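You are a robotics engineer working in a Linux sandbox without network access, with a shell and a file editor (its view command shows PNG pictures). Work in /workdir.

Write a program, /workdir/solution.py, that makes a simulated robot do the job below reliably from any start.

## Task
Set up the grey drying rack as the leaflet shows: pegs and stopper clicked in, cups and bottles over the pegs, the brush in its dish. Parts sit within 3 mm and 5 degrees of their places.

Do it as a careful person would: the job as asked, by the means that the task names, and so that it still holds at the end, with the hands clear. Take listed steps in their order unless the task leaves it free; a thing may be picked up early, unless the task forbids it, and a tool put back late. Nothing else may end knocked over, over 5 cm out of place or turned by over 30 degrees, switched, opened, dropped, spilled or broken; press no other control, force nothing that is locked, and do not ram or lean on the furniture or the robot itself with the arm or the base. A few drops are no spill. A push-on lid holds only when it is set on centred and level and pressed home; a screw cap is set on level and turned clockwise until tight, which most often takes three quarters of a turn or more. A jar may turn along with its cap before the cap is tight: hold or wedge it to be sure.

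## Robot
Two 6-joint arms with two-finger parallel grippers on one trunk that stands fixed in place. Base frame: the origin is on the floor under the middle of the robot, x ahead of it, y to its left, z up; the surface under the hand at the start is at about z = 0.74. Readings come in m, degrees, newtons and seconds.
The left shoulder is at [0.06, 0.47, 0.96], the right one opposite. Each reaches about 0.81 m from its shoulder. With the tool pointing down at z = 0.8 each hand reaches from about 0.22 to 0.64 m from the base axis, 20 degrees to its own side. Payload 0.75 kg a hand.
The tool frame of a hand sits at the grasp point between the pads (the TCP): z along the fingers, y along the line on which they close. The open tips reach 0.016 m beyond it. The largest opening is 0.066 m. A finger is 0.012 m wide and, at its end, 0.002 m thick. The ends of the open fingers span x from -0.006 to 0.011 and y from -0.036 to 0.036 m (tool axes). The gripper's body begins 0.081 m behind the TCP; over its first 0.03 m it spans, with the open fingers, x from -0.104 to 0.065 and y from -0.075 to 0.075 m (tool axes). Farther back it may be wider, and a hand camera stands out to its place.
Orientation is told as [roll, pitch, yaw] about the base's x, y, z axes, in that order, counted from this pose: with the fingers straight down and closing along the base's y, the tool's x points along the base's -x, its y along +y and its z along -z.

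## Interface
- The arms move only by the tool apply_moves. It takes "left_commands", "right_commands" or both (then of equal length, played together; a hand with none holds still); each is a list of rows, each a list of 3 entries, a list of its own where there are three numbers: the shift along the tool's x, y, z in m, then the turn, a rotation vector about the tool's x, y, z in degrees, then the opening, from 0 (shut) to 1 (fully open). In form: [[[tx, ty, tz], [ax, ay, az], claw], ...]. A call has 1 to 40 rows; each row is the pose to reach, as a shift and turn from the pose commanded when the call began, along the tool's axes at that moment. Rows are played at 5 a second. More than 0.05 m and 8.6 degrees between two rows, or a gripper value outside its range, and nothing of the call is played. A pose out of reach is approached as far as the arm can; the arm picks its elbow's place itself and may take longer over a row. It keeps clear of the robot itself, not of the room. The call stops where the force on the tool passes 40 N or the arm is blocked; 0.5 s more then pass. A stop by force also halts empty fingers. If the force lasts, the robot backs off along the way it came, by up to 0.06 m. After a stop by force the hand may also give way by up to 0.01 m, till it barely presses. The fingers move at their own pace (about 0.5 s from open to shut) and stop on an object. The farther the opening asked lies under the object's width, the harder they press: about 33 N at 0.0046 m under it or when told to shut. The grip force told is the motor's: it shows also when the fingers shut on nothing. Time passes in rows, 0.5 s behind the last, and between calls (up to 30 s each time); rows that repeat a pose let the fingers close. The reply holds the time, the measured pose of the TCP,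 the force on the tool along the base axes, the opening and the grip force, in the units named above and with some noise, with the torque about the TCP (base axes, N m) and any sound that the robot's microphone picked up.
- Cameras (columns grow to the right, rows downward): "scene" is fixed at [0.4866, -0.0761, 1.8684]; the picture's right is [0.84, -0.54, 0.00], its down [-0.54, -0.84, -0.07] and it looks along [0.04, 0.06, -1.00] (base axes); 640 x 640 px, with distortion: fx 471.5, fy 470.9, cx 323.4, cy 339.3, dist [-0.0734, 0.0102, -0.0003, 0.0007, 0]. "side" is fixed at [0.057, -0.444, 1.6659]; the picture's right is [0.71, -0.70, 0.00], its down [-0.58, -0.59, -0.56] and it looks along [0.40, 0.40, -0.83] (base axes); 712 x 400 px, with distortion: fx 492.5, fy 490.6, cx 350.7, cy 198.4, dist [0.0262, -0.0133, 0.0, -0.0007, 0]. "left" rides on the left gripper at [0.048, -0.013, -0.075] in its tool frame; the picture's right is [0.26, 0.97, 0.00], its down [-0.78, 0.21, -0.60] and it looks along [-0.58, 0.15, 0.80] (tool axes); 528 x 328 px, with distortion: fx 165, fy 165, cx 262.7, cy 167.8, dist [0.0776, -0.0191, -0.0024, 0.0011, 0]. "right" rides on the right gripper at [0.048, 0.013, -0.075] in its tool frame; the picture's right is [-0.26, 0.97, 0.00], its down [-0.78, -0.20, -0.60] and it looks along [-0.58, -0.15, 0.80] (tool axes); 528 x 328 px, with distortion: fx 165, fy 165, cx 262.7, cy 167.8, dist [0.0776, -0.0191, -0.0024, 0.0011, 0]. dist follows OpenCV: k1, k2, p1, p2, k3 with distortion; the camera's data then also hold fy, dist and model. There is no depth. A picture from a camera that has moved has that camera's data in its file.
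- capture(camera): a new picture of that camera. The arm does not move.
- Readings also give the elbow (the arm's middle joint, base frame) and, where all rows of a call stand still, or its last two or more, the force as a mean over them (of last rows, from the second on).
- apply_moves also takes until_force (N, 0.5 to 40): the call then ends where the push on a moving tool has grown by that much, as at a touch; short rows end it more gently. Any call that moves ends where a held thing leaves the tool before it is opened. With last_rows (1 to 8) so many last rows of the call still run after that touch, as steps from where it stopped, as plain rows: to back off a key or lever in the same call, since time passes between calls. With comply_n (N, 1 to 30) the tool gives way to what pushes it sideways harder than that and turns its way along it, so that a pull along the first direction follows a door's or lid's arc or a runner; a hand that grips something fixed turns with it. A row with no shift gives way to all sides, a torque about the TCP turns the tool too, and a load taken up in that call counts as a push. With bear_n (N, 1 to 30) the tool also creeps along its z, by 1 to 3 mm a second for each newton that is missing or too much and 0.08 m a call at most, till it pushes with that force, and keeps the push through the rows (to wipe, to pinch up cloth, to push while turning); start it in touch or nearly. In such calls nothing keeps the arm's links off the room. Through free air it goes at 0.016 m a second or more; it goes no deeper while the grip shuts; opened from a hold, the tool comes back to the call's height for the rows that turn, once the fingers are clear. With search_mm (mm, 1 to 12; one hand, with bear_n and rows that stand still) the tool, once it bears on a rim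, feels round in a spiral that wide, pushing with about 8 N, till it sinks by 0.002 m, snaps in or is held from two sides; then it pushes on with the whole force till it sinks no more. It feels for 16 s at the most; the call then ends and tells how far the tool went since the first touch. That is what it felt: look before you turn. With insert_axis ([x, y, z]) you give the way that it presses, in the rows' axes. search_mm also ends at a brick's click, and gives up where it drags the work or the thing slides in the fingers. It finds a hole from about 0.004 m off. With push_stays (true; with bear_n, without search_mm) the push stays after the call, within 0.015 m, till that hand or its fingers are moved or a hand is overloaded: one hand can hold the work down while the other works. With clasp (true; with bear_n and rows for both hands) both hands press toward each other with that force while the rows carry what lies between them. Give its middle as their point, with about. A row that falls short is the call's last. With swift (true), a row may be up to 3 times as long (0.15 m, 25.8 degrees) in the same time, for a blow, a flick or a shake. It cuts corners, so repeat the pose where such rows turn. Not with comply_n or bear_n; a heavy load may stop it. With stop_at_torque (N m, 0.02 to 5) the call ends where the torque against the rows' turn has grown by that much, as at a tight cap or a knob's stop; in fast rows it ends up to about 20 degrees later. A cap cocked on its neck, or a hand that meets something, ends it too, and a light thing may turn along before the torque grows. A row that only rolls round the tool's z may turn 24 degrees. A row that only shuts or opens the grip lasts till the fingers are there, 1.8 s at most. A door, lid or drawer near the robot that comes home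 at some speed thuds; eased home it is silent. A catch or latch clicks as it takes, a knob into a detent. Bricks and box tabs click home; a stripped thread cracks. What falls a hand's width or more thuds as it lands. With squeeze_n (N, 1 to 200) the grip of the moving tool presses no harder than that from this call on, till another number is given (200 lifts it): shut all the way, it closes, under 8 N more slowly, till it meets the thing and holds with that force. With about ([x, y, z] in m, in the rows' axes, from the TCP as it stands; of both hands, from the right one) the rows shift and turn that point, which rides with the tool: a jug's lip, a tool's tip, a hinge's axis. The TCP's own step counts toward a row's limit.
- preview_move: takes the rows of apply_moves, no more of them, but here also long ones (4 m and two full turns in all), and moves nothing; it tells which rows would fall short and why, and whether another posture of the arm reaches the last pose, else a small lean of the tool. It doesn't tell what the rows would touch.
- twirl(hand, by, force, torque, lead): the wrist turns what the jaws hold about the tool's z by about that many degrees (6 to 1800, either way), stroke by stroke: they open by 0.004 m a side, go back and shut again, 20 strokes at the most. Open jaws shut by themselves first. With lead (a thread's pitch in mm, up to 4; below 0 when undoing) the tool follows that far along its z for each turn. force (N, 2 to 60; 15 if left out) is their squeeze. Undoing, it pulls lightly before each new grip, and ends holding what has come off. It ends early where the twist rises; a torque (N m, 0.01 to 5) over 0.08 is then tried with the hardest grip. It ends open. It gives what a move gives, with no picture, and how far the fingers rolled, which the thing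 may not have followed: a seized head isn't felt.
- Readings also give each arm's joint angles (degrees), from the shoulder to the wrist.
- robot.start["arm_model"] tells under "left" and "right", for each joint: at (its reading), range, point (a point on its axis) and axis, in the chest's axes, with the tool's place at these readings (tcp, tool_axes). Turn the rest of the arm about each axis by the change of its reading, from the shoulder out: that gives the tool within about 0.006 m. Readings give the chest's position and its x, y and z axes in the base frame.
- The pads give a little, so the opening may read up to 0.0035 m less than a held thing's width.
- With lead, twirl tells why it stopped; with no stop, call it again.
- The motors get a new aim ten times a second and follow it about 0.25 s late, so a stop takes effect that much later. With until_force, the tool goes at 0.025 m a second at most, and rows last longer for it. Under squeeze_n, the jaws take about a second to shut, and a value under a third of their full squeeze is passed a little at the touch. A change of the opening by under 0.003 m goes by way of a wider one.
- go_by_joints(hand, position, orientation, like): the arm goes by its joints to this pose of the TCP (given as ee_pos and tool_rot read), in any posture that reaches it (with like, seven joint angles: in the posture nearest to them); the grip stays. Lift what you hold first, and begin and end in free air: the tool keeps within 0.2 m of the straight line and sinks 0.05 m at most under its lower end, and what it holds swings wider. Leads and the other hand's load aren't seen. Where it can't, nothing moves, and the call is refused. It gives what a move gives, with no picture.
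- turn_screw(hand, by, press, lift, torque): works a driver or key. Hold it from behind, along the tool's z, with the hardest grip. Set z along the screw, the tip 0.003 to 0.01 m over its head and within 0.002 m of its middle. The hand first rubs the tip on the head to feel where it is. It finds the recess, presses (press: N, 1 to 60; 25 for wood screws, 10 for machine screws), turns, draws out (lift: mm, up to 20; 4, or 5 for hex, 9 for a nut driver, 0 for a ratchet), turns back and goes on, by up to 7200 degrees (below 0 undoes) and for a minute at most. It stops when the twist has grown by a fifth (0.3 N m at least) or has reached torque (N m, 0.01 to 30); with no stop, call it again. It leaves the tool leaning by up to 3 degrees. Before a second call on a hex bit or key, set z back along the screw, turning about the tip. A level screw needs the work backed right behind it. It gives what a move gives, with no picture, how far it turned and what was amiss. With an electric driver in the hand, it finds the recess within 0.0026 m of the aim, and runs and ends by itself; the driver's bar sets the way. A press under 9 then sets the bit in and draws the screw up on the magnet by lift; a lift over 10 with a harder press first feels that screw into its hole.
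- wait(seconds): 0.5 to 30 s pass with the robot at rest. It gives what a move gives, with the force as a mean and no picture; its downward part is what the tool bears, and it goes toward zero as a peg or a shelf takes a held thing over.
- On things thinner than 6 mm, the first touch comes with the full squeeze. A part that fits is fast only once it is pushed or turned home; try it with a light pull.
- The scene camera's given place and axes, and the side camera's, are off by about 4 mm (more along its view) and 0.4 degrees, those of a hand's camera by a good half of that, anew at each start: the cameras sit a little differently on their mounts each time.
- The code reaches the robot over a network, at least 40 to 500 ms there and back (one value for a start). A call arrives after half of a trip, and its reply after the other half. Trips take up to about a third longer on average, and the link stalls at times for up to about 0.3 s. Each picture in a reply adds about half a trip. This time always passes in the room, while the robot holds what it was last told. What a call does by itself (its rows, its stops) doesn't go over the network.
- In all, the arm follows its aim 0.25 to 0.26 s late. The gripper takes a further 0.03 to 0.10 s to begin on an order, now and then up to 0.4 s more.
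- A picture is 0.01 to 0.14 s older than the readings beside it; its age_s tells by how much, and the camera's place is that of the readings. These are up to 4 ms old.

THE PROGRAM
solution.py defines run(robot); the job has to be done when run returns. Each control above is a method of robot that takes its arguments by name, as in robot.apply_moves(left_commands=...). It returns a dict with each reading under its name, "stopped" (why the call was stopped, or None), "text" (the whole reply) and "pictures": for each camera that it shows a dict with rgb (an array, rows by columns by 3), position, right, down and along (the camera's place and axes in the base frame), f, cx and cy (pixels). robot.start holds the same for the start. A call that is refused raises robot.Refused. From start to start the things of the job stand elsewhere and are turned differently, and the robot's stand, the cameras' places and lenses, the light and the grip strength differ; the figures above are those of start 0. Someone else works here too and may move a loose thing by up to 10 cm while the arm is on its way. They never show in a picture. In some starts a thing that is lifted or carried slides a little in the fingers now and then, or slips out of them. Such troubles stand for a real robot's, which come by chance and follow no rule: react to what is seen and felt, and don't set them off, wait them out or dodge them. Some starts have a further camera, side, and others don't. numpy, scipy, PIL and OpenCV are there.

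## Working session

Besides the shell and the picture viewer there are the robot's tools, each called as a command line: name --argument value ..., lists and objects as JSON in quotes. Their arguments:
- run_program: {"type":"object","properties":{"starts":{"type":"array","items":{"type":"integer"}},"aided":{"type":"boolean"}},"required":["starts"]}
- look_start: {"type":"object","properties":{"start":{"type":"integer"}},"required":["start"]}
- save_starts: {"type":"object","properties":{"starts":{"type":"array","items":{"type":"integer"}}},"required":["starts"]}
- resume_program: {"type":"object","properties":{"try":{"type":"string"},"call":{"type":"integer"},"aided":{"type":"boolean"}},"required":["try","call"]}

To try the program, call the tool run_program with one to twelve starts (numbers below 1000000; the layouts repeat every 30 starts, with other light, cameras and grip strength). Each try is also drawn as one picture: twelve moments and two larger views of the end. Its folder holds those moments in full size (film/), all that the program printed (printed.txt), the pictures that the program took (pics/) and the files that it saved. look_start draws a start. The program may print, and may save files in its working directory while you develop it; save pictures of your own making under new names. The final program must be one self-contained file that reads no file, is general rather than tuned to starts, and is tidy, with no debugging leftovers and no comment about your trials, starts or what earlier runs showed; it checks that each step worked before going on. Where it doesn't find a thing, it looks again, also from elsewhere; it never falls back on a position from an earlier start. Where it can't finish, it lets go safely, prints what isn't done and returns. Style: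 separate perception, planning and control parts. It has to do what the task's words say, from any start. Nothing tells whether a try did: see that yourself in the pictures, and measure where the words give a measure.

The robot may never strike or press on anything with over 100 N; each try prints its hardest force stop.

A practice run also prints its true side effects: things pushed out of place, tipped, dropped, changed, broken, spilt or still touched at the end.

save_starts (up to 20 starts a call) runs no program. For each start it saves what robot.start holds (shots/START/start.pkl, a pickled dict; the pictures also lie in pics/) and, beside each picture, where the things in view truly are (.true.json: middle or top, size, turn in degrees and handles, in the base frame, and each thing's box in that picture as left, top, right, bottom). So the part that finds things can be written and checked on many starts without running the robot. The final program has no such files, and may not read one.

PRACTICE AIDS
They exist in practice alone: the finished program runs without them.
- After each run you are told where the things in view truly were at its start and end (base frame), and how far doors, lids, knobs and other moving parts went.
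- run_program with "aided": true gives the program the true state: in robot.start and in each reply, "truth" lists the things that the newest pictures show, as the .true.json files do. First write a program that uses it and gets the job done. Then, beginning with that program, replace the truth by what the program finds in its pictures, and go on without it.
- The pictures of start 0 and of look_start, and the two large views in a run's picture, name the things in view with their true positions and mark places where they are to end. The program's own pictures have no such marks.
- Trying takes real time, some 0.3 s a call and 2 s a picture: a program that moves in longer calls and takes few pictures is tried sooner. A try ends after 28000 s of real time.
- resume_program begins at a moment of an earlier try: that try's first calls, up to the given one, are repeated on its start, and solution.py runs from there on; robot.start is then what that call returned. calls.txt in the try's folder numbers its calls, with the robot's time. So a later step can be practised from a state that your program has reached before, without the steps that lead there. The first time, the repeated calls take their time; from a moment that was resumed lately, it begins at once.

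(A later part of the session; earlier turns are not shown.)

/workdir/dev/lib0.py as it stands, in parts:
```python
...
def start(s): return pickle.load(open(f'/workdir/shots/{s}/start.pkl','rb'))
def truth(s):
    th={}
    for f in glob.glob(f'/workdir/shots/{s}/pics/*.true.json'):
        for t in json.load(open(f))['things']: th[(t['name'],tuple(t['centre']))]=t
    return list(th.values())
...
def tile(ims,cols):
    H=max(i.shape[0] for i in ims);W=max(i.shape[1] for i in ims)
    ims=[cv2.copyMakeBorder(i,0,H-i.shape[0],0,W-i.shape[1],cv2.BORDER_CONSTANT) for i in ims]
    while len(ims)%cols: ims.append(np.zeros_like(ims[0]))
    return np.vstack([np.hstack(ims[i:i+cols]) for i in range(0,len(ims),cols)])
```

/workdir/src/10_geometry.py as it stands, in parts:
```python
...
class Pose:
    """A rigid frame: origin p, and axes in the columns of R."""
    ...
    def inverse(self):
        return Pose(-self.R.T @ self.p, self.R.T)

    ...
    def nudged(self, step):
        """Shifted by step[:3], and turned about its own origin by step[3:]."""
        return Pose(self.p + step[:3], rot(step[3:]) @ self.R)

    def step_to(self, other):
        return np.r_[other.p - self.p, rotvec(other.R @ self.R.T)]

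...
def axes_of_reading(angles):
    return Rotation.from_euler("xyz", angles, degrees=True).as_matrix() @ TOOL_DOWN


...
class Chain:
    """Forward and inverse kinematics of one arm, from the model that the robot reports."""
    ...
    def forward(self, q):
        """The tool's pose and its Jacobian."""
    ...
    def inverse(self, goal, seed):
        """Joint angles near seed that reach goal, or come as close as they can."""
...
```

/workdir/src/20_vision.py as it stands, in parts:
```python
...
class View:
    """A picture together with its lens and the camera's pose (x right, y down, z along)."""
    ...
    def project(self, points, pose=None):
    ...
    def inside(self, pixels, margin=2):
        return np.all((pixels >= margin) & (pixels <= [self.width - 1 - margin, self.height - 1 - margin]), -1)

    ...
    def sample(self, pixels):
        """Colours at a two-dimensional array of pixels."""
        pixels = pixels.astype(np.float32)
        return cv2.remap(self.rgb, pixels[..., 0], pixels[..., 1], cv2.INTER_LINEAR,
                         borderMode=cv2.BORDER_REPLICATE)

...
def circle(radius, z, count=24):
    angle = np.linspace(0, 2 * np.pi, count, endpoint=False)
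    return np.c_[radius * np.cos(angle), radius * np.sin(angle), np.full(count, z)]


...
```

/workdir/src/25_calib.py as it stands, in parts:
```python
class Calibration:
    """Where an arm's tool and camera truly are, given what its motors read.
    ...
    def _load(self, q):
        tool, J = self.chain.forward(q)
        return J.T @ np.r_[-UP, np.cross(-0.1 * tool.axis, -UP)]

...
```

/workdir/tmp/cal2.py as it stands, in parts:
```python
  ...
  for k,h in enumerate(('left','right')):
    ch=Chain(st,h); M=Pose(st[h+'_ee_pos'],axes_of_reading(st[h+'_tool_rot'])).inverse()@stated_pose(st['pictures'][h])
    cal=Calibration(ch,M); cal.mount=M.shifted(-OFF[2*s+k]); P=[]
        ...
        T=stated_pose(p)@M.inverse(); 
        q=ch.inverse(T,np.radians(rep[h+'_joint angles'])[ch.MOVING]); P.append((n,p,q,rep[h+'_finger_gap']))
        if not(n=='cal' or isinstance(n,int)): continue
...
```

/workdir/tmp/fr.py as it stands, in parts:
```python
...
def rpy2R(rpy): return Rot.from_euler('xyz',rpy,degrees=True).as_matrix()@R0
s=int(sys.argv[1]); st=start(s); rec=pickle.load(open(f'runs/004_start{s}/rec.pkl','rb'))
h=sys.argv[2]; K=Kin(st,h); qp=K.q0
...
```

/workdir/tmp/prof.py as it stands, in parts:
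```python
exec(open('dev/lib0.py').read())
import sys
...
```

```bash
cd /workdir; cat > tmp/fr2.py <<'E'
exec(open('dev/lib0.py').read())
import matplotlib; matplotlib.use('Agg'); import matplotlib.pyplot as plt
fig,ax=plt.subplots(6,6,figsize=(19,14)); r=0
for s in (0,1,2):
    st=start(s); rec=pickle.load(open(f'runs/004_start{s}/rec.pkl','rb'))
    for h in('left','right'):
        ch=Chain(st,h); cal=Calibration(ch,Pose()); prev=None; X=[]
        for hh,tag,p,R,rep in rec:
            if hh!=h: continue
            seed=np.radians(rep[h+'_joint angles'])[ch.MOVING]
            q=ch.inverse(Pose(rep[h+'_ee_pos'],axes_of_reading(rep[h+'_tool_rot'])),seed); qc=ch.inverse(Pose(p,R),seed)
            if prev is not None: X.append(np.r_[np.degrees(qc-q),np.degrees(q-prev),cal._load(q),tag in('big','go')])
            prev=q
        X=np.array(X)
        for j in range(6):
            x=X[:,12+j] if j in(1,2,3,4) else X[:,13]
            d=X[:,6+j]; ax[r,j].scatter(x,X[:,j],c=np.where(d>.15,'r',np.where(d<-.15,'b','0.7')),s=np.where(X[:,-1]>0,22,6)); ax[r,j].grid()
        r+=1
plt.tight_layout(); plt.savefig('tmp/a.png',dpi=80)
E
python tmp/fr2.py; cat runs/005_start1/out.txt | cut -c1-150 | head -45
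```

```text
  5.9 down   dq [ -0.18  19.63  14.54  -0.56 -53.44 -50.31] e [-0.17 -0.23 -1.29  0.55 -0.09 -0.87] dp [-5.6  6.4 -9.5] F [-7.6, 8.3, 2.5]
  7.8 wait   dq [ 0.02  0.24 -0.42  0.34 -0.02 -0.63] e [-0.18 -0.48 -0.86  0.2  -0.06 -0.24] dp [-5.   4.2 -9.4] F [-3.3, 4.2, 2.7]
  9.6 wait   dq [-0.03  0.02 -0.03  0.17 -0.09 -0.16] e [-0.15 -0.49 -0.83  0.03  0.03 -0.08] dp [-4.8  3.8 -9.3] F [-4.5, 3.6, 2.3]
 11.5 wait   dq [-0.    0.03 -0.04  0.    0.01 -0.  ] e [-0.15 -0.53 -0.79  0.03  0.02 -0.08] dp [-4.7  3.7 -9.4] F [-3.4, 4.1, 2.2]
 12.6 zero   dq [-0.01  0.01 -0.02  0.    0.01 -0.01] e [-0.14 -0.54 -0.78  0.02  0.01 -0.06] dp [-4.6  3.7 -9.4] F [-2.6, 5.2, 1.6]
 13.6 zero   dq [0. 0. 0. 0. 0. 0.] e [-0.14 -0.54 -0.78  0.02  0.01 -0.06] dp [-4.6  3.7 -9.4] F [-3.9, 3.8, 2.1]
 14.7 zero   dq [ 0.01 -0.02  0.02 -0.05  0.    0.14] e [-0.15 -0.51 -0.8   0.08  0.01 -0.21] dp [-4.6  3.8 -9.3] F [-2.9, 3.6, 1.9]
 15.9 up     dq [-0.03 -3.75 -3.69  0.03  8.84 -0.06] e [-0.12 -1.86 -0.91  0.05  0.08 -0.15] dp [ -5.1   4.8 -22.8] F [1.5, -1.1, -7.0]
 17.8 wait   dq [ 0.02 -0.18  0.1  -0.01  0.08  0.03] e [-0.14 -1.69 -1.01  0.06 -0.   -0.18] dp [ -5.6   5.1 -21.8] F [3.0, -3.2, -6.4]
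 19.6 wait   dq [-0.01 -0.04 -0.1   0.01  0.04 -0.02] e [-0.12 -1.65 -0.91  0.05 -0.04 -0.16] dp [ -5.2   4.8 -20.9] F [3.3, -2.9, -6.6]
 21.4 wait   dq [-0.   -0.07  0.02  0.   -0.05 -0.  ] e [-0.12 -1.58 -0.93  0.05  0.01 -0.16] dp [ -5.1   4.7 -20.3] F [2.7, -3.3, -4.9]
 22.5 zero   dq [-0.   -0.01 -0.07  0.    0.08 -0.  ] e [-0.12 -1.57 -0.86  0.05 -0.07 -0.16] dp [ -5.    4.6 -19.9] F [3.0, -3.6, -5.4]
 23.6 zero   dq [ 0.02 -0.07  0.05 -0.01 -0.09  0.03] e [-0.15 -1.5  -0.91  0.06  0.01 -0.19] dp [ -5.1   4.4 -19.5] F [3.0, -3.6, -5.9]
 24.6 zero   dq [-0.    0.   -0.07  0.    0.06 -0.  ] e [-0.14 -1.5  -0.85  0.06 -0.05 -0.19] dp [ -5.    4.3 -19.2] F [2.5, -3.4, -5.7]
 27.7 zero10 dq [-0.01 -0.05 -0.09  0.    0.05 -0.01] e [-0.14 -1.45 -0.75  0.06 -0.1  -0.18] dp [ -4.7   4.  -18.2] F [2.5, -3.9, -5.6]
 28.7 j0 0.5 dq [ 0.07 -0.01 -0.04 -0.03  0.05  0.08] e [-0.01 -1.44 -0.71  0.09 -0.15 -0.26] dp [ -3.63   4.78 -17.9 ] F [3.8, -4.9, -3.8]
 29.8 j0 1.0 dq [ 0.04 -0.08  0.11 -0.07 -0.13 -0.1 ] e [ 0.15 -1.36 -0.82  0.16 -0.02 -0.16] dp [ -2.36   5.86 -17.7 ] F [2.9, -2.8, -3.1]
 30.8 j0 1.5 dq [ 0.26 -0.02 -0.02  0.15 -0.16 -0.13] e [ 0.09 -1.34 -0.8   0.01  0.14 -0.03] dp [ -2.68   4.74 -17.2 ] F [5.3, -6.1, -2.5]
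 31.9 j0 2.0 dq [ 0.07  0.02 -0.03 -0.03 -0.09  0.09] e [ 0.22 -1.36 -0.77  0.04  0.23 -0.11] dp [ -1.4   5.2 -17.1] F [1.2, -0.9, -3.6]
 33.0 j0 2.5 dq [ 0.19 -0.05 -0.01 -0.09  0.25 -0.04] e [ 0.22 -1.31 -0.76  0.13 -0.02 -0.07] dp [ -1.62   5.97 -16.9 ] F [-0.9, 0.5, -3.2]
 34.0 j0 3.0 dq [ 0.29  0.05 -0.15  0.    0.1  -0.01] e [ 0.13 -1.36 -0.62  0.12 -0.12 -0.06] dp [ -2.03   5.13 -16.6 ] F [2.5, -2.0, -2.2]
 35.1 j0 3.5 dq [ 0.06 -0.02 -0.03  0.28  0.05 -0.23] e [ 0.27 -1.34 -0.59 -0.16 -0.17  0.17] dp [ -1.53   5.48 -16.3 ] F [-0.1, -0.1, -2.0]
 36.1 j0 3.0 dq [ 0.03 -0.07  0.1   0.07 -0.13 -0.2 ] e [ 0.04 -1.27 -0.69 -0.23 -0.04  0.37] dp [ -3.43   4.03 -16.1 ] F [-2.1, 2.1, -2.2]
 37.2 j0 2.5 dq [ 0.03  0.02 -0.28 -0.27  0.16  0.49] e [-0.19 -1.29 -0.41  0.04 -0.2  -0.13] dp [ -4.02   2.37 -14.8 ] F [-4.5, 6.7, -3.0]
 38.2 j0 2.0 dq [-0.13  0.01 -0.06  0.01  0.05 -0.03] e [-0.27 -1.3  -0.35  0.03 -0.25 -0.09] dp [ -4.5   1.8 -14.6] F [-4.2, 3.6, -2.7]
 39.3 j0 1.5 dq [-0.21 -0.04 -0.08 -0.13  0.02  0.07] e [-0.25 -1.27 -0.27  0.16 -0.27 -0.16] dp [ -3.88   1.74 -13.8 ] F [-4.6, 4.9, -1.5]
 40.3 j0 1.0 dq [-0.17 -0.03  0.02  0.03  0.   -0.08] e [-0.29 -1.24 -0.29  0.13 -0.27 -0.08] dp [ -4.26   1.56 -13.7 ] F [-2.8, 2.2, -2.7]
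 41.4 j0 0.5 dq [-0.19  0.07 -0.16 -0.09  0.09 -0.03] e [-0.3  -1.31 -0.13  0.23 -0.36 -0.06] dp [ -3.83   1.28 -13.5 ] F [-1.8, 2.7, -1.4]
 42.4 j0 0.0 dq [-0.13  0.   -0.02 -0.12  0.02  0.06] e [-0.37 -1.31 -0.11  0.35 -0.38 -0.11] dp [ -4.1   1.  -13.4] F [0.0, 0.7, 0.2]
 43.5 j1 0.5 dq [-0.08  0.02 -0.03 -0.05 -0.29  0.15] e [-0.29 -0.83 -0.07  0.4  -0.09 -0.26] dp [-2.36  0.28 -8.39] F [1.6, -2.7, 2.5]
 44.5 j1 1.0 dq [-0.23  0.04  0.14  0.27 -0.28 -0.49] e [-0.06 -0.37 -0.21  0.13  0.19  0.23] dp [-0.79  0.62 -4.58] F [0.2, -1.6, 5.2]
 45.6 j1 1.5 dq [-0.01  0.65  0.02 -0.12  0.24  0.36] e [-0.05 -0.52 -0.23  0.25 -0.05 -0.13] dp [-1.2   1.74 -6.27] F [-4.2, 4.4, 1.5]
 46.7 j1 2.0 dq [-0.14  0.29  0.04  0.59 -0.03 -0.53] e [ 0.09 -0.31 -0.27 -0.34 -0.02  0.4 ] dp [-1.28  1.52 -4.48] F [-2.0, 3.2, 3.2]
 47.7 j1 2.5 dq [-0.02  0.41 -0.07 -0.22  0.06  0.04] e [ 0.11 -0.21 -0.21 -0.12 -0.08  0.36] dp [-0.53  1.77 -3.29] F [0.3, -0.2, 4.4]
 48.8 j1 3.0 dq [ 0.01  0.49  0.03 -0.01  0.08  0.01] e [ 0.1  -0.2  -0.24 -0.11 -0.16  0.35] dp [-0.86  2.09 -3.4 ] F [-1.6, 1.5, 3.6]
 49.8 j1 3.5 dq [ 0.    0.62 -0.01 -0.    0.09  0.  ] e [ 0.1  -0.32 -0.23 -0.11 -0.25  0.35] dp [-1.17  2.47 -4.52] F [-4.1, 5.0, 2.0]
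 50.9 j1 3.0 dq [ 0.02 -0.02  0.06 -0.24  0.16  0.08] e [ 0.08 -0.8  -0.29  0.13 -0.41  0.27] dp [-1.86  3.99 -9.5 ] F [-5.3, 8.0, -0.8]
 51.9 j1 2.5 dq [ 0.01  0.01 -0.02 -0.08  0.01  0.25] e [ 0.06 -1.31 -0.27  0.21 -0.42  0.01] dp [ -2.23   4.57 -14.19] F [1.0, -0.4, -1.5]
 53.0 j1 2.0 dq [-0.05 -0.05  0.04  0.28 -0.09 -0.24] e [ 0.11 -1.76 -0.3  -0.07 -0.33  0.25] dp [ -2.78   4.82 -18.58] F [6.0, -7.8, -4.3]
 54.0 j1 1.5 dq [ 0.02 -0.35 -0.19 -0.04 -0.26  0.15] e [ 0.09 -1.91 -0.12 -0.03 -0.07  0.1 ] dp [ -1.7    3.34 -18.67] F [9.4, -11.7, -3.3]
 55.0 j1 1.0 dq [-0.   -0.44  0.09  0.    0.24 -0.  ] e [ 0.09 -1.97 -0.21 -0.03 -0.31  0.1 ] dp [ -2.49   4.32 -20.08] F [7.6, -8.6, -4.8]
 56.1 j1 0.5 dq [-0.   -0.42 -0.04 -0.22  0.06  0.05] e [ 0.1  -2.05 -0.18  0.19 -0.37  0.06] dp [ -1.96   4.68 -20.69] F [7.0, -8.7, -6.2]
 57.3 j1 0.0 dq [-0.01 -0.54  0.14  0.32 -0.01 -0.03] e [ 0.11 -2.01 -0.32 -0.13 -0.37  0.08] dp [ -2.9   4.6 -21.2] F [6.1, -6.9, -4.6]
 58.4 j2 0.5 dq [ 0.04 -0.14  0.17 -0.38 -0.32  0.19] e [ 0.07 -1.87  0.01  0.24 -0.04 -0.11] dp [ -0.56   2.67 -17.48] F [9.6, -11.7, -3.8]
 59.4 j2 1.0 dq [ 0.04 -0.03  0.34  0.12  0.29 -0.03] e [ 0.02 -1.84  0.17  0.13 -0.33 -0.07] dp [ -1.2    2.33 -16.48] F [8.1, -11.0, -2.7]Traceback (most recent call last):
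  File "/workdir/tmp/fr2.py", line 2, in <module>
    import matplotlib; matplotlib.use('Agg'); import matplotlib.pyplot as plt
    ^^^^^^^^^^^^^^^^^
ModuleNotFoundError: No module named 'matplotlib'
```

View /workdir/tmp/a.png

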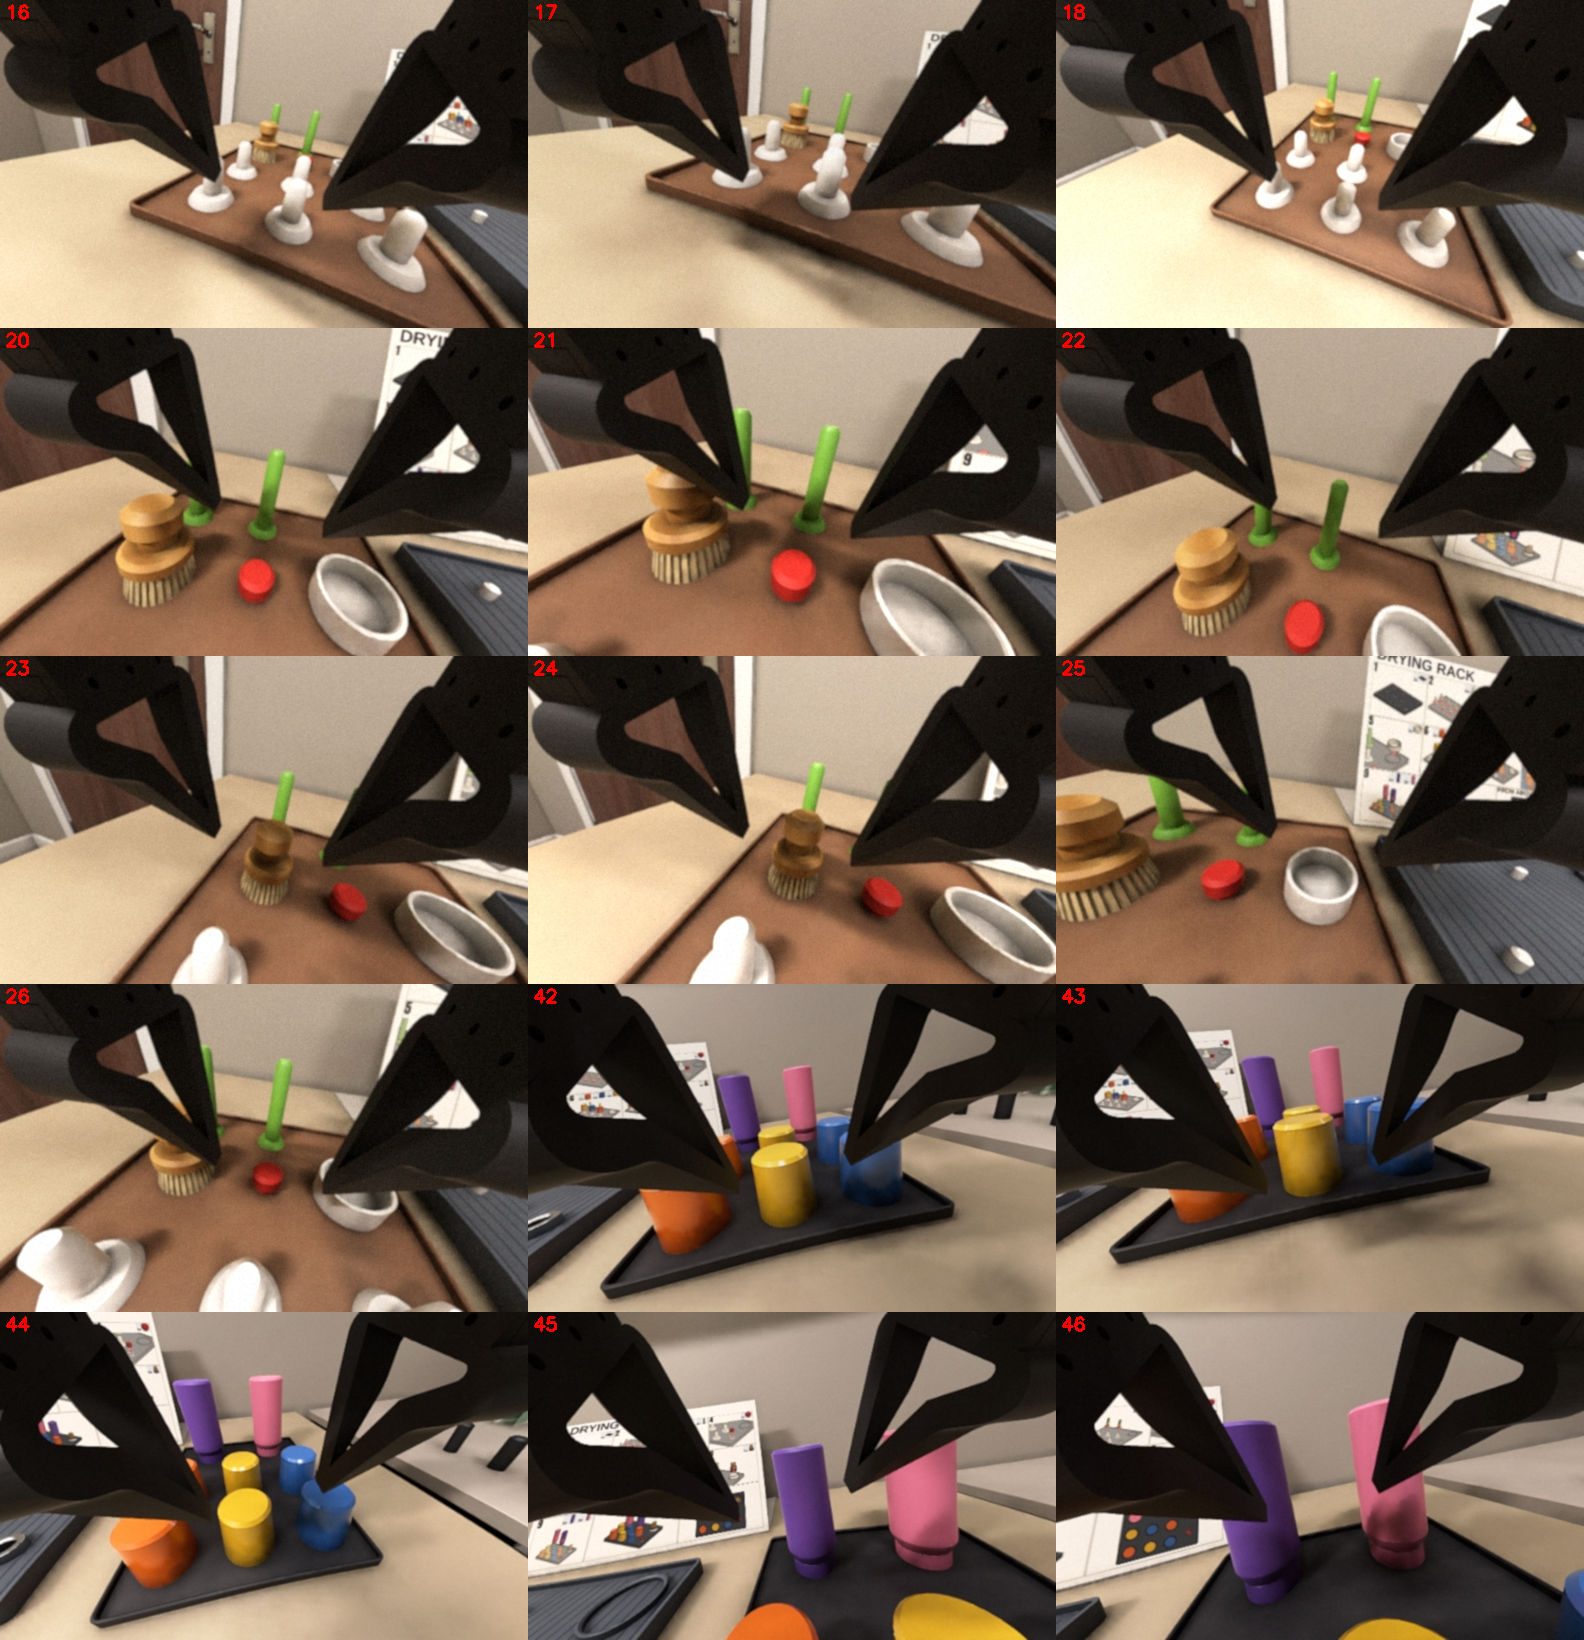

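```bash
cd /workdir; cat > tmp/fr2.py <<'E'
exec(open('dev/lib0.py').read())
for s in (0,1,2):
    st=start(s); rec=pickle.load(open(f'runs/004_start{s}/rec.pkl','rb'))
    for h in('left','right'):
        ch=Chain(st,h); cal=Calibration(ch,Pose()); prev=None; X=[]
        for hh,tag,p,R,rep in rec:
            if hh!=h: continue
            seed=np.radians(rep[h+'_joint angles'])[ch.MOVING]
            q=ch.inverse(Pose(rep[h+'_ee_pos'],axes_of_reading(rep[h+'_tool_rot'])),seed); qc=ch.inverse(Pose(p,R),seed)
            if prev is not None:
                back=ch.inverse(pp.nudged(0.9*pp.step_to(Pose(p,R))),seed)
                X.append(np.r_[np.degrees(qc-q),np.degrees(qc-back)*10,cal._load(q),tag in('big','go')])
            prev=q; pp=Pose(p,R)
        X=np.array(X); X=X[X[:,-1]>0]; o=[]
        for j in range(6):
            d=X[:,6+j]; k=np.abs(d)>2; L=X[k,12+j]
            A=np.c_[np.ones(k.sum()),np.sign(d[k])]
            if j==1: A=np.c_[A,L-L.mean(),(L-L.mean())*np.sign(d[k])]
            c=np.linalg.lstsq(A,X[k,j],rcond=None)[0]; o.append('%s sd%.2f'%(c,np.std(A@c-X[k,j])))
        print(s,h[0],' | '.join(o),'L',X[:,13].mean().round(2),X[:,13].std().round(2))
E
python tmp/fr2.py; sed -n 46,80p runs/005_start1/out.txt | cut -c1-135
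```

```text
0 l [-0.07 -0.07] sd0.21 | [-1.3   0.76  0.39  3.78] sd0.37 | [-0.3   0.53] sd0.64 | [0.01 0.12] sd0.26 | [-0.27  0.33] sd0.36 | [-0.05  0.23] sd0.30 L 0.52 0.08
0 r [-0.05  0.  ] sd0.17 | [-1.16  0.78 -3.03  0.32] sd0.32 | [-0.6  0.3] sd0.57 | [-0.05  0.16] sd0.13 | [0.13 0.27] sd0.42 | [-0.01  0.15] sd0.19 L 0.5 0.08
1 l [-0.   -0.04] sd0.21 | [-1.24  0.71 -1.57  3.18] sd0.37 | [-0.58  0.3 ] sd0.49 | [-0.01  0.19] sd0.16 | [0.03 0.15] sd0.29 | [0.09 0.18] sd0.29 L 0.52 0.08
1 r [-0.11 -0.05] sd0.17 | [-1.3   0.68  1.33  4.24] sd0.33 | [-0.52  0.73] sd0.44 | [-0.01  0.21] sd0.22 | [0.09 0.26] sd0.27 | [0.   0.31] sd0.30 L 0.5 0.08
2 l [-0.02 -0.  ] sd0.20 | [-1.34  0.88 -2.15  0.99] sd0.34 | [-0.43  0.41] sd0.56 | [-0.02  0.22] sd0.17 | [-0.04  0.06] sd0.31 | [-0.02  0.19] sd0.31 L 0.52 0.08
2 r [-0.07 -0.  ] sd0.26 | [-1.25  0.79 -1.82  2.26] sd0.28 | [-0.41  0.32] sd0.39 | [-0.04  0.11] sd0.17 | [0.02 0.1 ] sd0.31 | [0.01 0.18] sd0.27 L 0.5 0.08
 60.4 j2 1.5 dq [ 0.01 -0.12  0.96  0.09 -0.14  0.05] e [ 0.01 -1.72 -0.29  0.04 -0.19 -0.12] dp [ -2.73   3.66 -17.81] F [10.4, -12.2,
 61.5 j2 2.0 dq [-0.03 -0.05  0.55  0.01 -0.1  -0.03] e [ 0.04 -1.67 -0.34  0.03 -0.09 -0.09] dp [ -2.54   3.77 -17.45] F [10.0, -12.0,
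 62.5 j2 2.5 dq [ 0.04  0.01  0.42 -0.15 -0.02  0.13] e [-0.   -1.68 -0.26  0.17 -0.06 -0.22] dp [ -2.23   3.46 -16.93] F [9.8, -11.5, 
 63.7 j2 3.0 dq [-0.05 -0.09  0.81  0.05 -0.31 -0.17] e [ 0.05 -1.58 -0.57  0.12  0.25 -0.04] dp [ -2.41   4.13 -17.42] F [6.2, -7.7, -
 64.7 j2 3.5 dq [0.02 0.   0.07 0.09 0.33 0.06] e [ 0.02 -1.58 -0.14  0.03 -0.07 -0.1 ] dp [ -1.98   2.89 -15.24] F [7.4, -9.1, -2.9]
 65.7 j2 3.0 dq [ 0.01 -0.   -0.04 -0.    0.04  0.01] e [ 0.02 -1.58 -0.61  0.03 -0.11 -0.11] dp [ -3.71   4.93 -17.92] F [6.4, -7.6, -
 66.8 j2 2.5 dq [ 0.01 -0.02 -0.71 -0.    0.53  0.01] e [ 0.01 -1.56 -0.4   0.03 -0.65 -0.12] dp [ -4.03   5.26 -17.13] F [-1.0, 2.0, -
 67.8 j2 2.0 dq [ 0.05 -0.07 -0.26 -0.19 -0.28  0.27] e [-0.04 -1.49 -0.64  0.22 -0.37 -0.38] dp [ -4.14   5.47 -17.75] F [2.0, -2.2, -
 69.0 j2 1.5 dq [-0.05  0.01 -0.84  0.15  0.23 -0.14] e [ 0.01 -1.5  -0.29  0.07 -0.61 -0.24] dp [ -3.33   4.56 -16.21] F [1.3, -1.0, -
 70.2 j2 1.0 dq [-0.   -0.03 -0.14  0.   -0.03 -0.  ] e [ 0.01 -1.47 -0.65  0.07 -0.58 -0.24] dp [ -4.4    5.93 -18.08] F [-0.9, 2.3, -
 71.3 j2 0.5 dq [ 0.04 -0.05 -0.54 -0.02 -0.21  0.05] e [-0.03 -1.42 -0.62  0.09 -0.37 -0.29] dp [ -3.96   4.87 -17.28] F [-0.9, 1.1, -
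 72.4 j2 0.0 dq [-0.01 -0.01 -0.44 -0.36  0.05  0.13] e [-0.02 -1.41 -0.68  0.45 -0.42 -0.42] dp [ -3.4   5.8 -17.7] F [-0.4, 1.7, -3.4
 73.5 j4 0.5 dq [-0.02 -0.03 -0.08  0.41  0.   -0.29] e [ 0.   -1.38 -0.6   0.04  0.08 -0.13] dp [ -2.77   3.62 -16.41] F [3.7, -3.9, -
 74.6 j4 1.0 dq [-0.02 -0.02 -0.01  0.27  0.63 -0.19] e [ 0.02 -1.36 -0.58 -0.23 -0.05  0.06] dp [ -3.43   3.54 -16.24] F [1.3, -1.9, -
 75.6 j4 1.5 dq [ 0.01 -0.02 -0.01 -0.13  0.23  0.09] e [ 0.01 -1.35 -0.57 -0.09  0.22 -0.03] dp [ -2.59   2.96 -15.68] F [2.1, -1.8, -
 76.7 j4 2.0 dq [-0.03  0.03 -0.38 -0.08  1.25 -0.07] e [ 0.04 -1.38 -0.19 -0.01 -0.53  0.04] dp [ -2.55   3.67 -14.43] F [-2.7, 4.1, -
 77.8 j4 2.5 dq [ 0.01 -0.05  0.03  0.12  0.42 -0.07] e [ 0.03 -1.32 -0.23 -0.14 -0.45  0.1 ] dp [ -2.81   3.28 -14.  ] F [-1.4, 1.1, -
 78.8 j4 3.0 dq [ 0.01 -0.02 -0.   -0.   -0.07  0.02] e [ 0.01 -1.3  -0.22 -0.13  0.12  0.09] dp [ -1.66   1.69 -13.19] F [7.9, -9.7, -
 79.8 j4 3.5 dq [ 0.04 -0.02  0.06 -0.27  0.56  0.21] e [-0.03 -1.28 -0.28  0.14  0.07 -0.12] dp [ -1.71   2.29 -13.39] F [4.4, -4.2, -
 80.9 j4 3.0 dq [-0.    0.03 -0.13  0.    0.3  -0.01] e [-0.03 -1.31 -0.15  0.14 -0.73 -0.12] dp [ -2.96   3.89 -13.69] F [-4.3, 5.3, -
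 81.9 j4 2.5 dq [ 0.02 -0.03  0.07 -0.01 -0.73  0.03] e [-0.05 -1.28 -0.22  0.15 -0.5  -0.15] dp [ -2.81   3.38 -13.6 ] F [1.5, -2.5, -
 83.0 j4 2.0 dq [-0.02 -0.05  0.    0.   -0.55 -0.02] e [-0.03 -1.23 -0.22  0.14 -0.45 -0.13] dp [ -2.55   3.27 -13.13] F [1.8, -2.1, -
 84.0 j4 1.5 dq [-0.01  0.04 -0.03 -0.   -0.71 -0.  ] e [-0.03 -1.27 -0.19  0.14 -0.24 -0.13] dp [ -1.99   2.66 -13.18] F [5.9, -7.3, -
 85.1 j4 1.0 dq [-0.   -0.01 -0.01  0.    0.02 -0.  ] e [-0.03 -1.26 -0.18  0.14 -0.76 -0.13] dp [ -3.03   3.94 -13.64] F [-4.3, 4.8, -
 86.1 j4 0.5 dq [-0.02 -0.06  0.02  0.01 -0.66 -0.02] e [-0.01 -1.2  -0.2   0.14 -0.6  -0.11] dp [ -2.57   3.62 -13.11] F [-1.7, 0.8, -
 87.1 j4 0.0 dq [ 0.01  0.07 -0.11 -0.01 -0.56  0.02] e [-0.02 -1.27 -0.09  0.14 -0.54 -0.12] dp [ -2.2   3.  -13.1] F [2.5, -4.0, -1.6
```

```bash
cd /workdir; cat > tmp/fr3.py <<'E'
exec(open('dev/lib0.py').read())
for s in (0,1,2):
    st=start(s); rec=pickle.load(open(f'runs/004_start{s}/rec.pkl','rb'))
    for h in('left','right'):
        ch=Chain(st,h); cal=Calibration(ch,Pose()); X=[]
        for hh,tag,p,R,rep in rec:
            if hh!=h: continue
            seed=np.radians(rep[h+'_joint angles'])[ch.MOVING]
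            q=ch.inverse(Pose(rep[h+'_ee_pos'],axes_of_reading(rep[h+'_tool_rot'])),seed); qc=ch.inverse(Pose(p,R),seed)
            J=ch.forward(q)[1]; tau=J.T@np.r_[rep[h+'_wrist_force'],rep[h+'_ft_torque']]
            X.append(np.r_[np.degrees(qc-q),tau,cal._load(q)])
        X=np.array(X); o=[]
        for j in range(6):
            A=np.c_[np.ones(len(X)),X[:,6+j]]
            if j in(1,2,4): A=np.c_[A,X[:,12+j]]
            c=np.linalg.lstsq(A,X[:,j],rcond=None)[0]; o.append('%s sd%.2f/%.2f'%(c,np.std(A@c-X[:,j]),np.std(X[:,j])))
        print(s,h[0],' | '.join(o))
print(X[:,6:12].std(0),X[:,6:12].mean(0))
E
python tmp/fr3.py
```

```text
0 l [-0.06 -0.17] sd0.18/0.19 | [-0.89 -0.23 -0.2 ] sd0.75/0.79 | [ 1.13 -0.13 -4.87] sd0.36/0.55 | [ 0.03 -0.48] sd0.20/0.21 | [-0.29  0.07  2.31] sd0.27/0.30 | [-0.05  2.24] sd0.26/0.29
0 r [-0.   -0.06] sd0.14/0.14 | [-1.61 -0.09  1.3 ] sd0.65/0.67 | [ 1.33 -0.07 -6.38] sd0.35/0.44 | [-0.06 -0.03] sd0.17/0.17 | [  0.33   0.02 -10.43] sd0.30/0.33 | [0.03 1.32] sd0.19/0.20
1 l [-0.02 -0.11] sd0.15/0.16 | [-0.2  -0.16 -1.53] sd0.67/0.71 | [-0.94 -0.09  1.67] sd0.37/0.46 | [ 0.02 -0.64] sd0.17/0.19 | [ 0.02  0.01 -0.56] sd0.31/0.31 | [-0.03  2.89] sd0.21/0.25
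1 r [-0.09 -0.14] sd0.19/0.20 | [-2.37 -0.05  2.9 ] sd0.67/0.69 | [ 0.28 -0.14 -2.56] sd0.30/0.56 | [0.25 0.3 ] sd0.29/0.29 | [ 0.19  0.07 -6.38] sd0.23/0.28 | [-0.29  3.34] sd0.36/0.40
2 l [-0.04 -0.18] sd0.17/0.18 | [-0.28 -0.28 -1.26] sd0.70/0.79 | [-0.38 -0.12  0.08] sd0.39/0.51 | [ 0.08 -0.02] sd0.24/0.24 | [ 0.01  0.04 -4.9 ] sd0.26/0.28 | [-0.19  3.52] sd0.31/0.34
2 r [ 0.03 -0.08] sd0.17/0.17 | [-1.95 -0.14  2.09] sd0.65/0.69 | [-2.3  -0.11  6.29] sd0.28/0.42 | [-0.   -0.08] sd0.13/0.13 | [ 0.23  0.02 -6.67] sd0.25/0.26 | [0.01 0.34] sd0.23/0.23
[0.38 1.39 3.01 0.11 2.09 0.04] [-0.    0.59  0.41 -0.01  0.16 -0.  ]
```

```bash
cd /workdir; cat > tmp/col.py <<'E'
exec(open('dev/lib0.py').read())
import collections
S=collections.defaultdict(list); ims=[]
for s in range(30):
    v=View(start(s)['pictures']['scene']); T=truth(s)
    x,y=np.meshgrid(np.linspace(.2,.72,60),np.linspace(-.6,.6,120)); P=np.stack([x,y,0*x+.74],-1); px=v.project(P); c=v.sample(px)[v.inside(px)]
    g=c.sum(1); warm=c[(c[:,0]>c[:,2]*1.05)&(c[:,1]>.82*c[:,0])&(g>np.percentile(g,50))]; ref=np.median(warm,0); S['table'].append(ref)
    v.rgb*=np.array([205,190,160])/ref
    for t in T:
        if 'rack' in t['name']: p=np.array(t['centre'])+[0.03,0,0]
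        else: p=np.r_[t['centre'][:2],t['foot_top_z'][1]]
        S[t['name']].append(np.median(v.sample(v.project(p+circle(.008 if 'peg' not in t['name'] else .003,0))[None])[0],0))
    if s%5==2:
        x,y=np.meshgrid(np.arange(.76,.17,-.002),np.arange(.6,-.6,-.002),indexing='ij'); ims.append(np.clip(v.sample(v.project(np.stack([x,y,0*x+.76],-1))),0,255).astype(np.uint8)[...,::-1])
for k,c in S.items():
    c=np.array(c,np.float32); h=cv2.cvtColor(c[None]/255,cv2.COLOR_RGB2HSV)[0]
    print('%-24s'%k,np.median(c,0).round(),'H',np.percentile(h[:,0],[0,10,50,90,100]).round(),'S',np.percentile(h[:,1],[0,10,50,90,100]),'V',np.percentile(h[:,2],[0,10,50,90,100]))
cv2.imwrite('tmp/a.jpg',cv2.resize(tile(ims,2),None,fx=1.4,fy=1.4,interpolation=cv2.INTER_CUBIC))
E
python tmp/col.py
```

```text
table                    [204. 185. 152.] H [32. 34. 37. 44. 84.] S [0.11 0.16 0.23 0.31 0.35] V [0.63 0.68 0.8  0.89 1.  ]
grey drying rack         [80. 84. 89.] H [  1. 204. 211. 215. 220.] S [0.06 0.08 0.11 0.13 0.17] V [0.2  0.29 0.35 0.39 0.44]
yellow espresso cup      [244. 217.  84.] H [ 19.  46.  49.  58. 348.] S [0.01 0.26 0.63 0.73 0.79] V [0.12 0.86 0.96 1.05 1.17]
blue espresso cup        [ 94. 140. 206.] H [ 17. 212. 216. 218. 219.] S [0.01 0.35 0.53 0.63 0.67] V [0.08 0.69 0.81 0.89 1.12]
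orange espresso cup      [238. 142.  81.] H [  2.  21.  25.  44. 232.] S [0.02 0.05 0.63 0.75 0.82] V [0.14 0.35 0.94 1.03 1.19]
pink drinking bottle     [245. 146. 178.] H [332. 336. 340. 342. 343.] S [0.27 0.35 0.39 0.44 0.46] V [0.8  0.88 0.96 1.   1.12]
purple drinking bottle   [136.  93. 197.] H [260. 262. 263. 266. 282.] S [0.45 0.47 0.53 0.55 0.55] V [0.65 0.74 0.77 0.83 0.96]
white brush dish         [174. 173. 166.] H [ 19.  36.  49.  68. 188.] S [0.01 0.03 0.05 0.07 0.23] V [0.49 0.6  0.68 0.78 0.89]
round pot brush          [178. 131.  71.] H [ 22.  33.  34.  36. 134.] S [0.01 0.54 0.59 0.62 0.68] V [0.13 0.55 0.7  0.83 0.86]
short white peg          [223. 222. 211.] H [  3.  25.  43. 201. 358.] S [0.   0.02 0.06 0.21 0.45] V [0.1  0.43 0.88 1.05 1.12]
```

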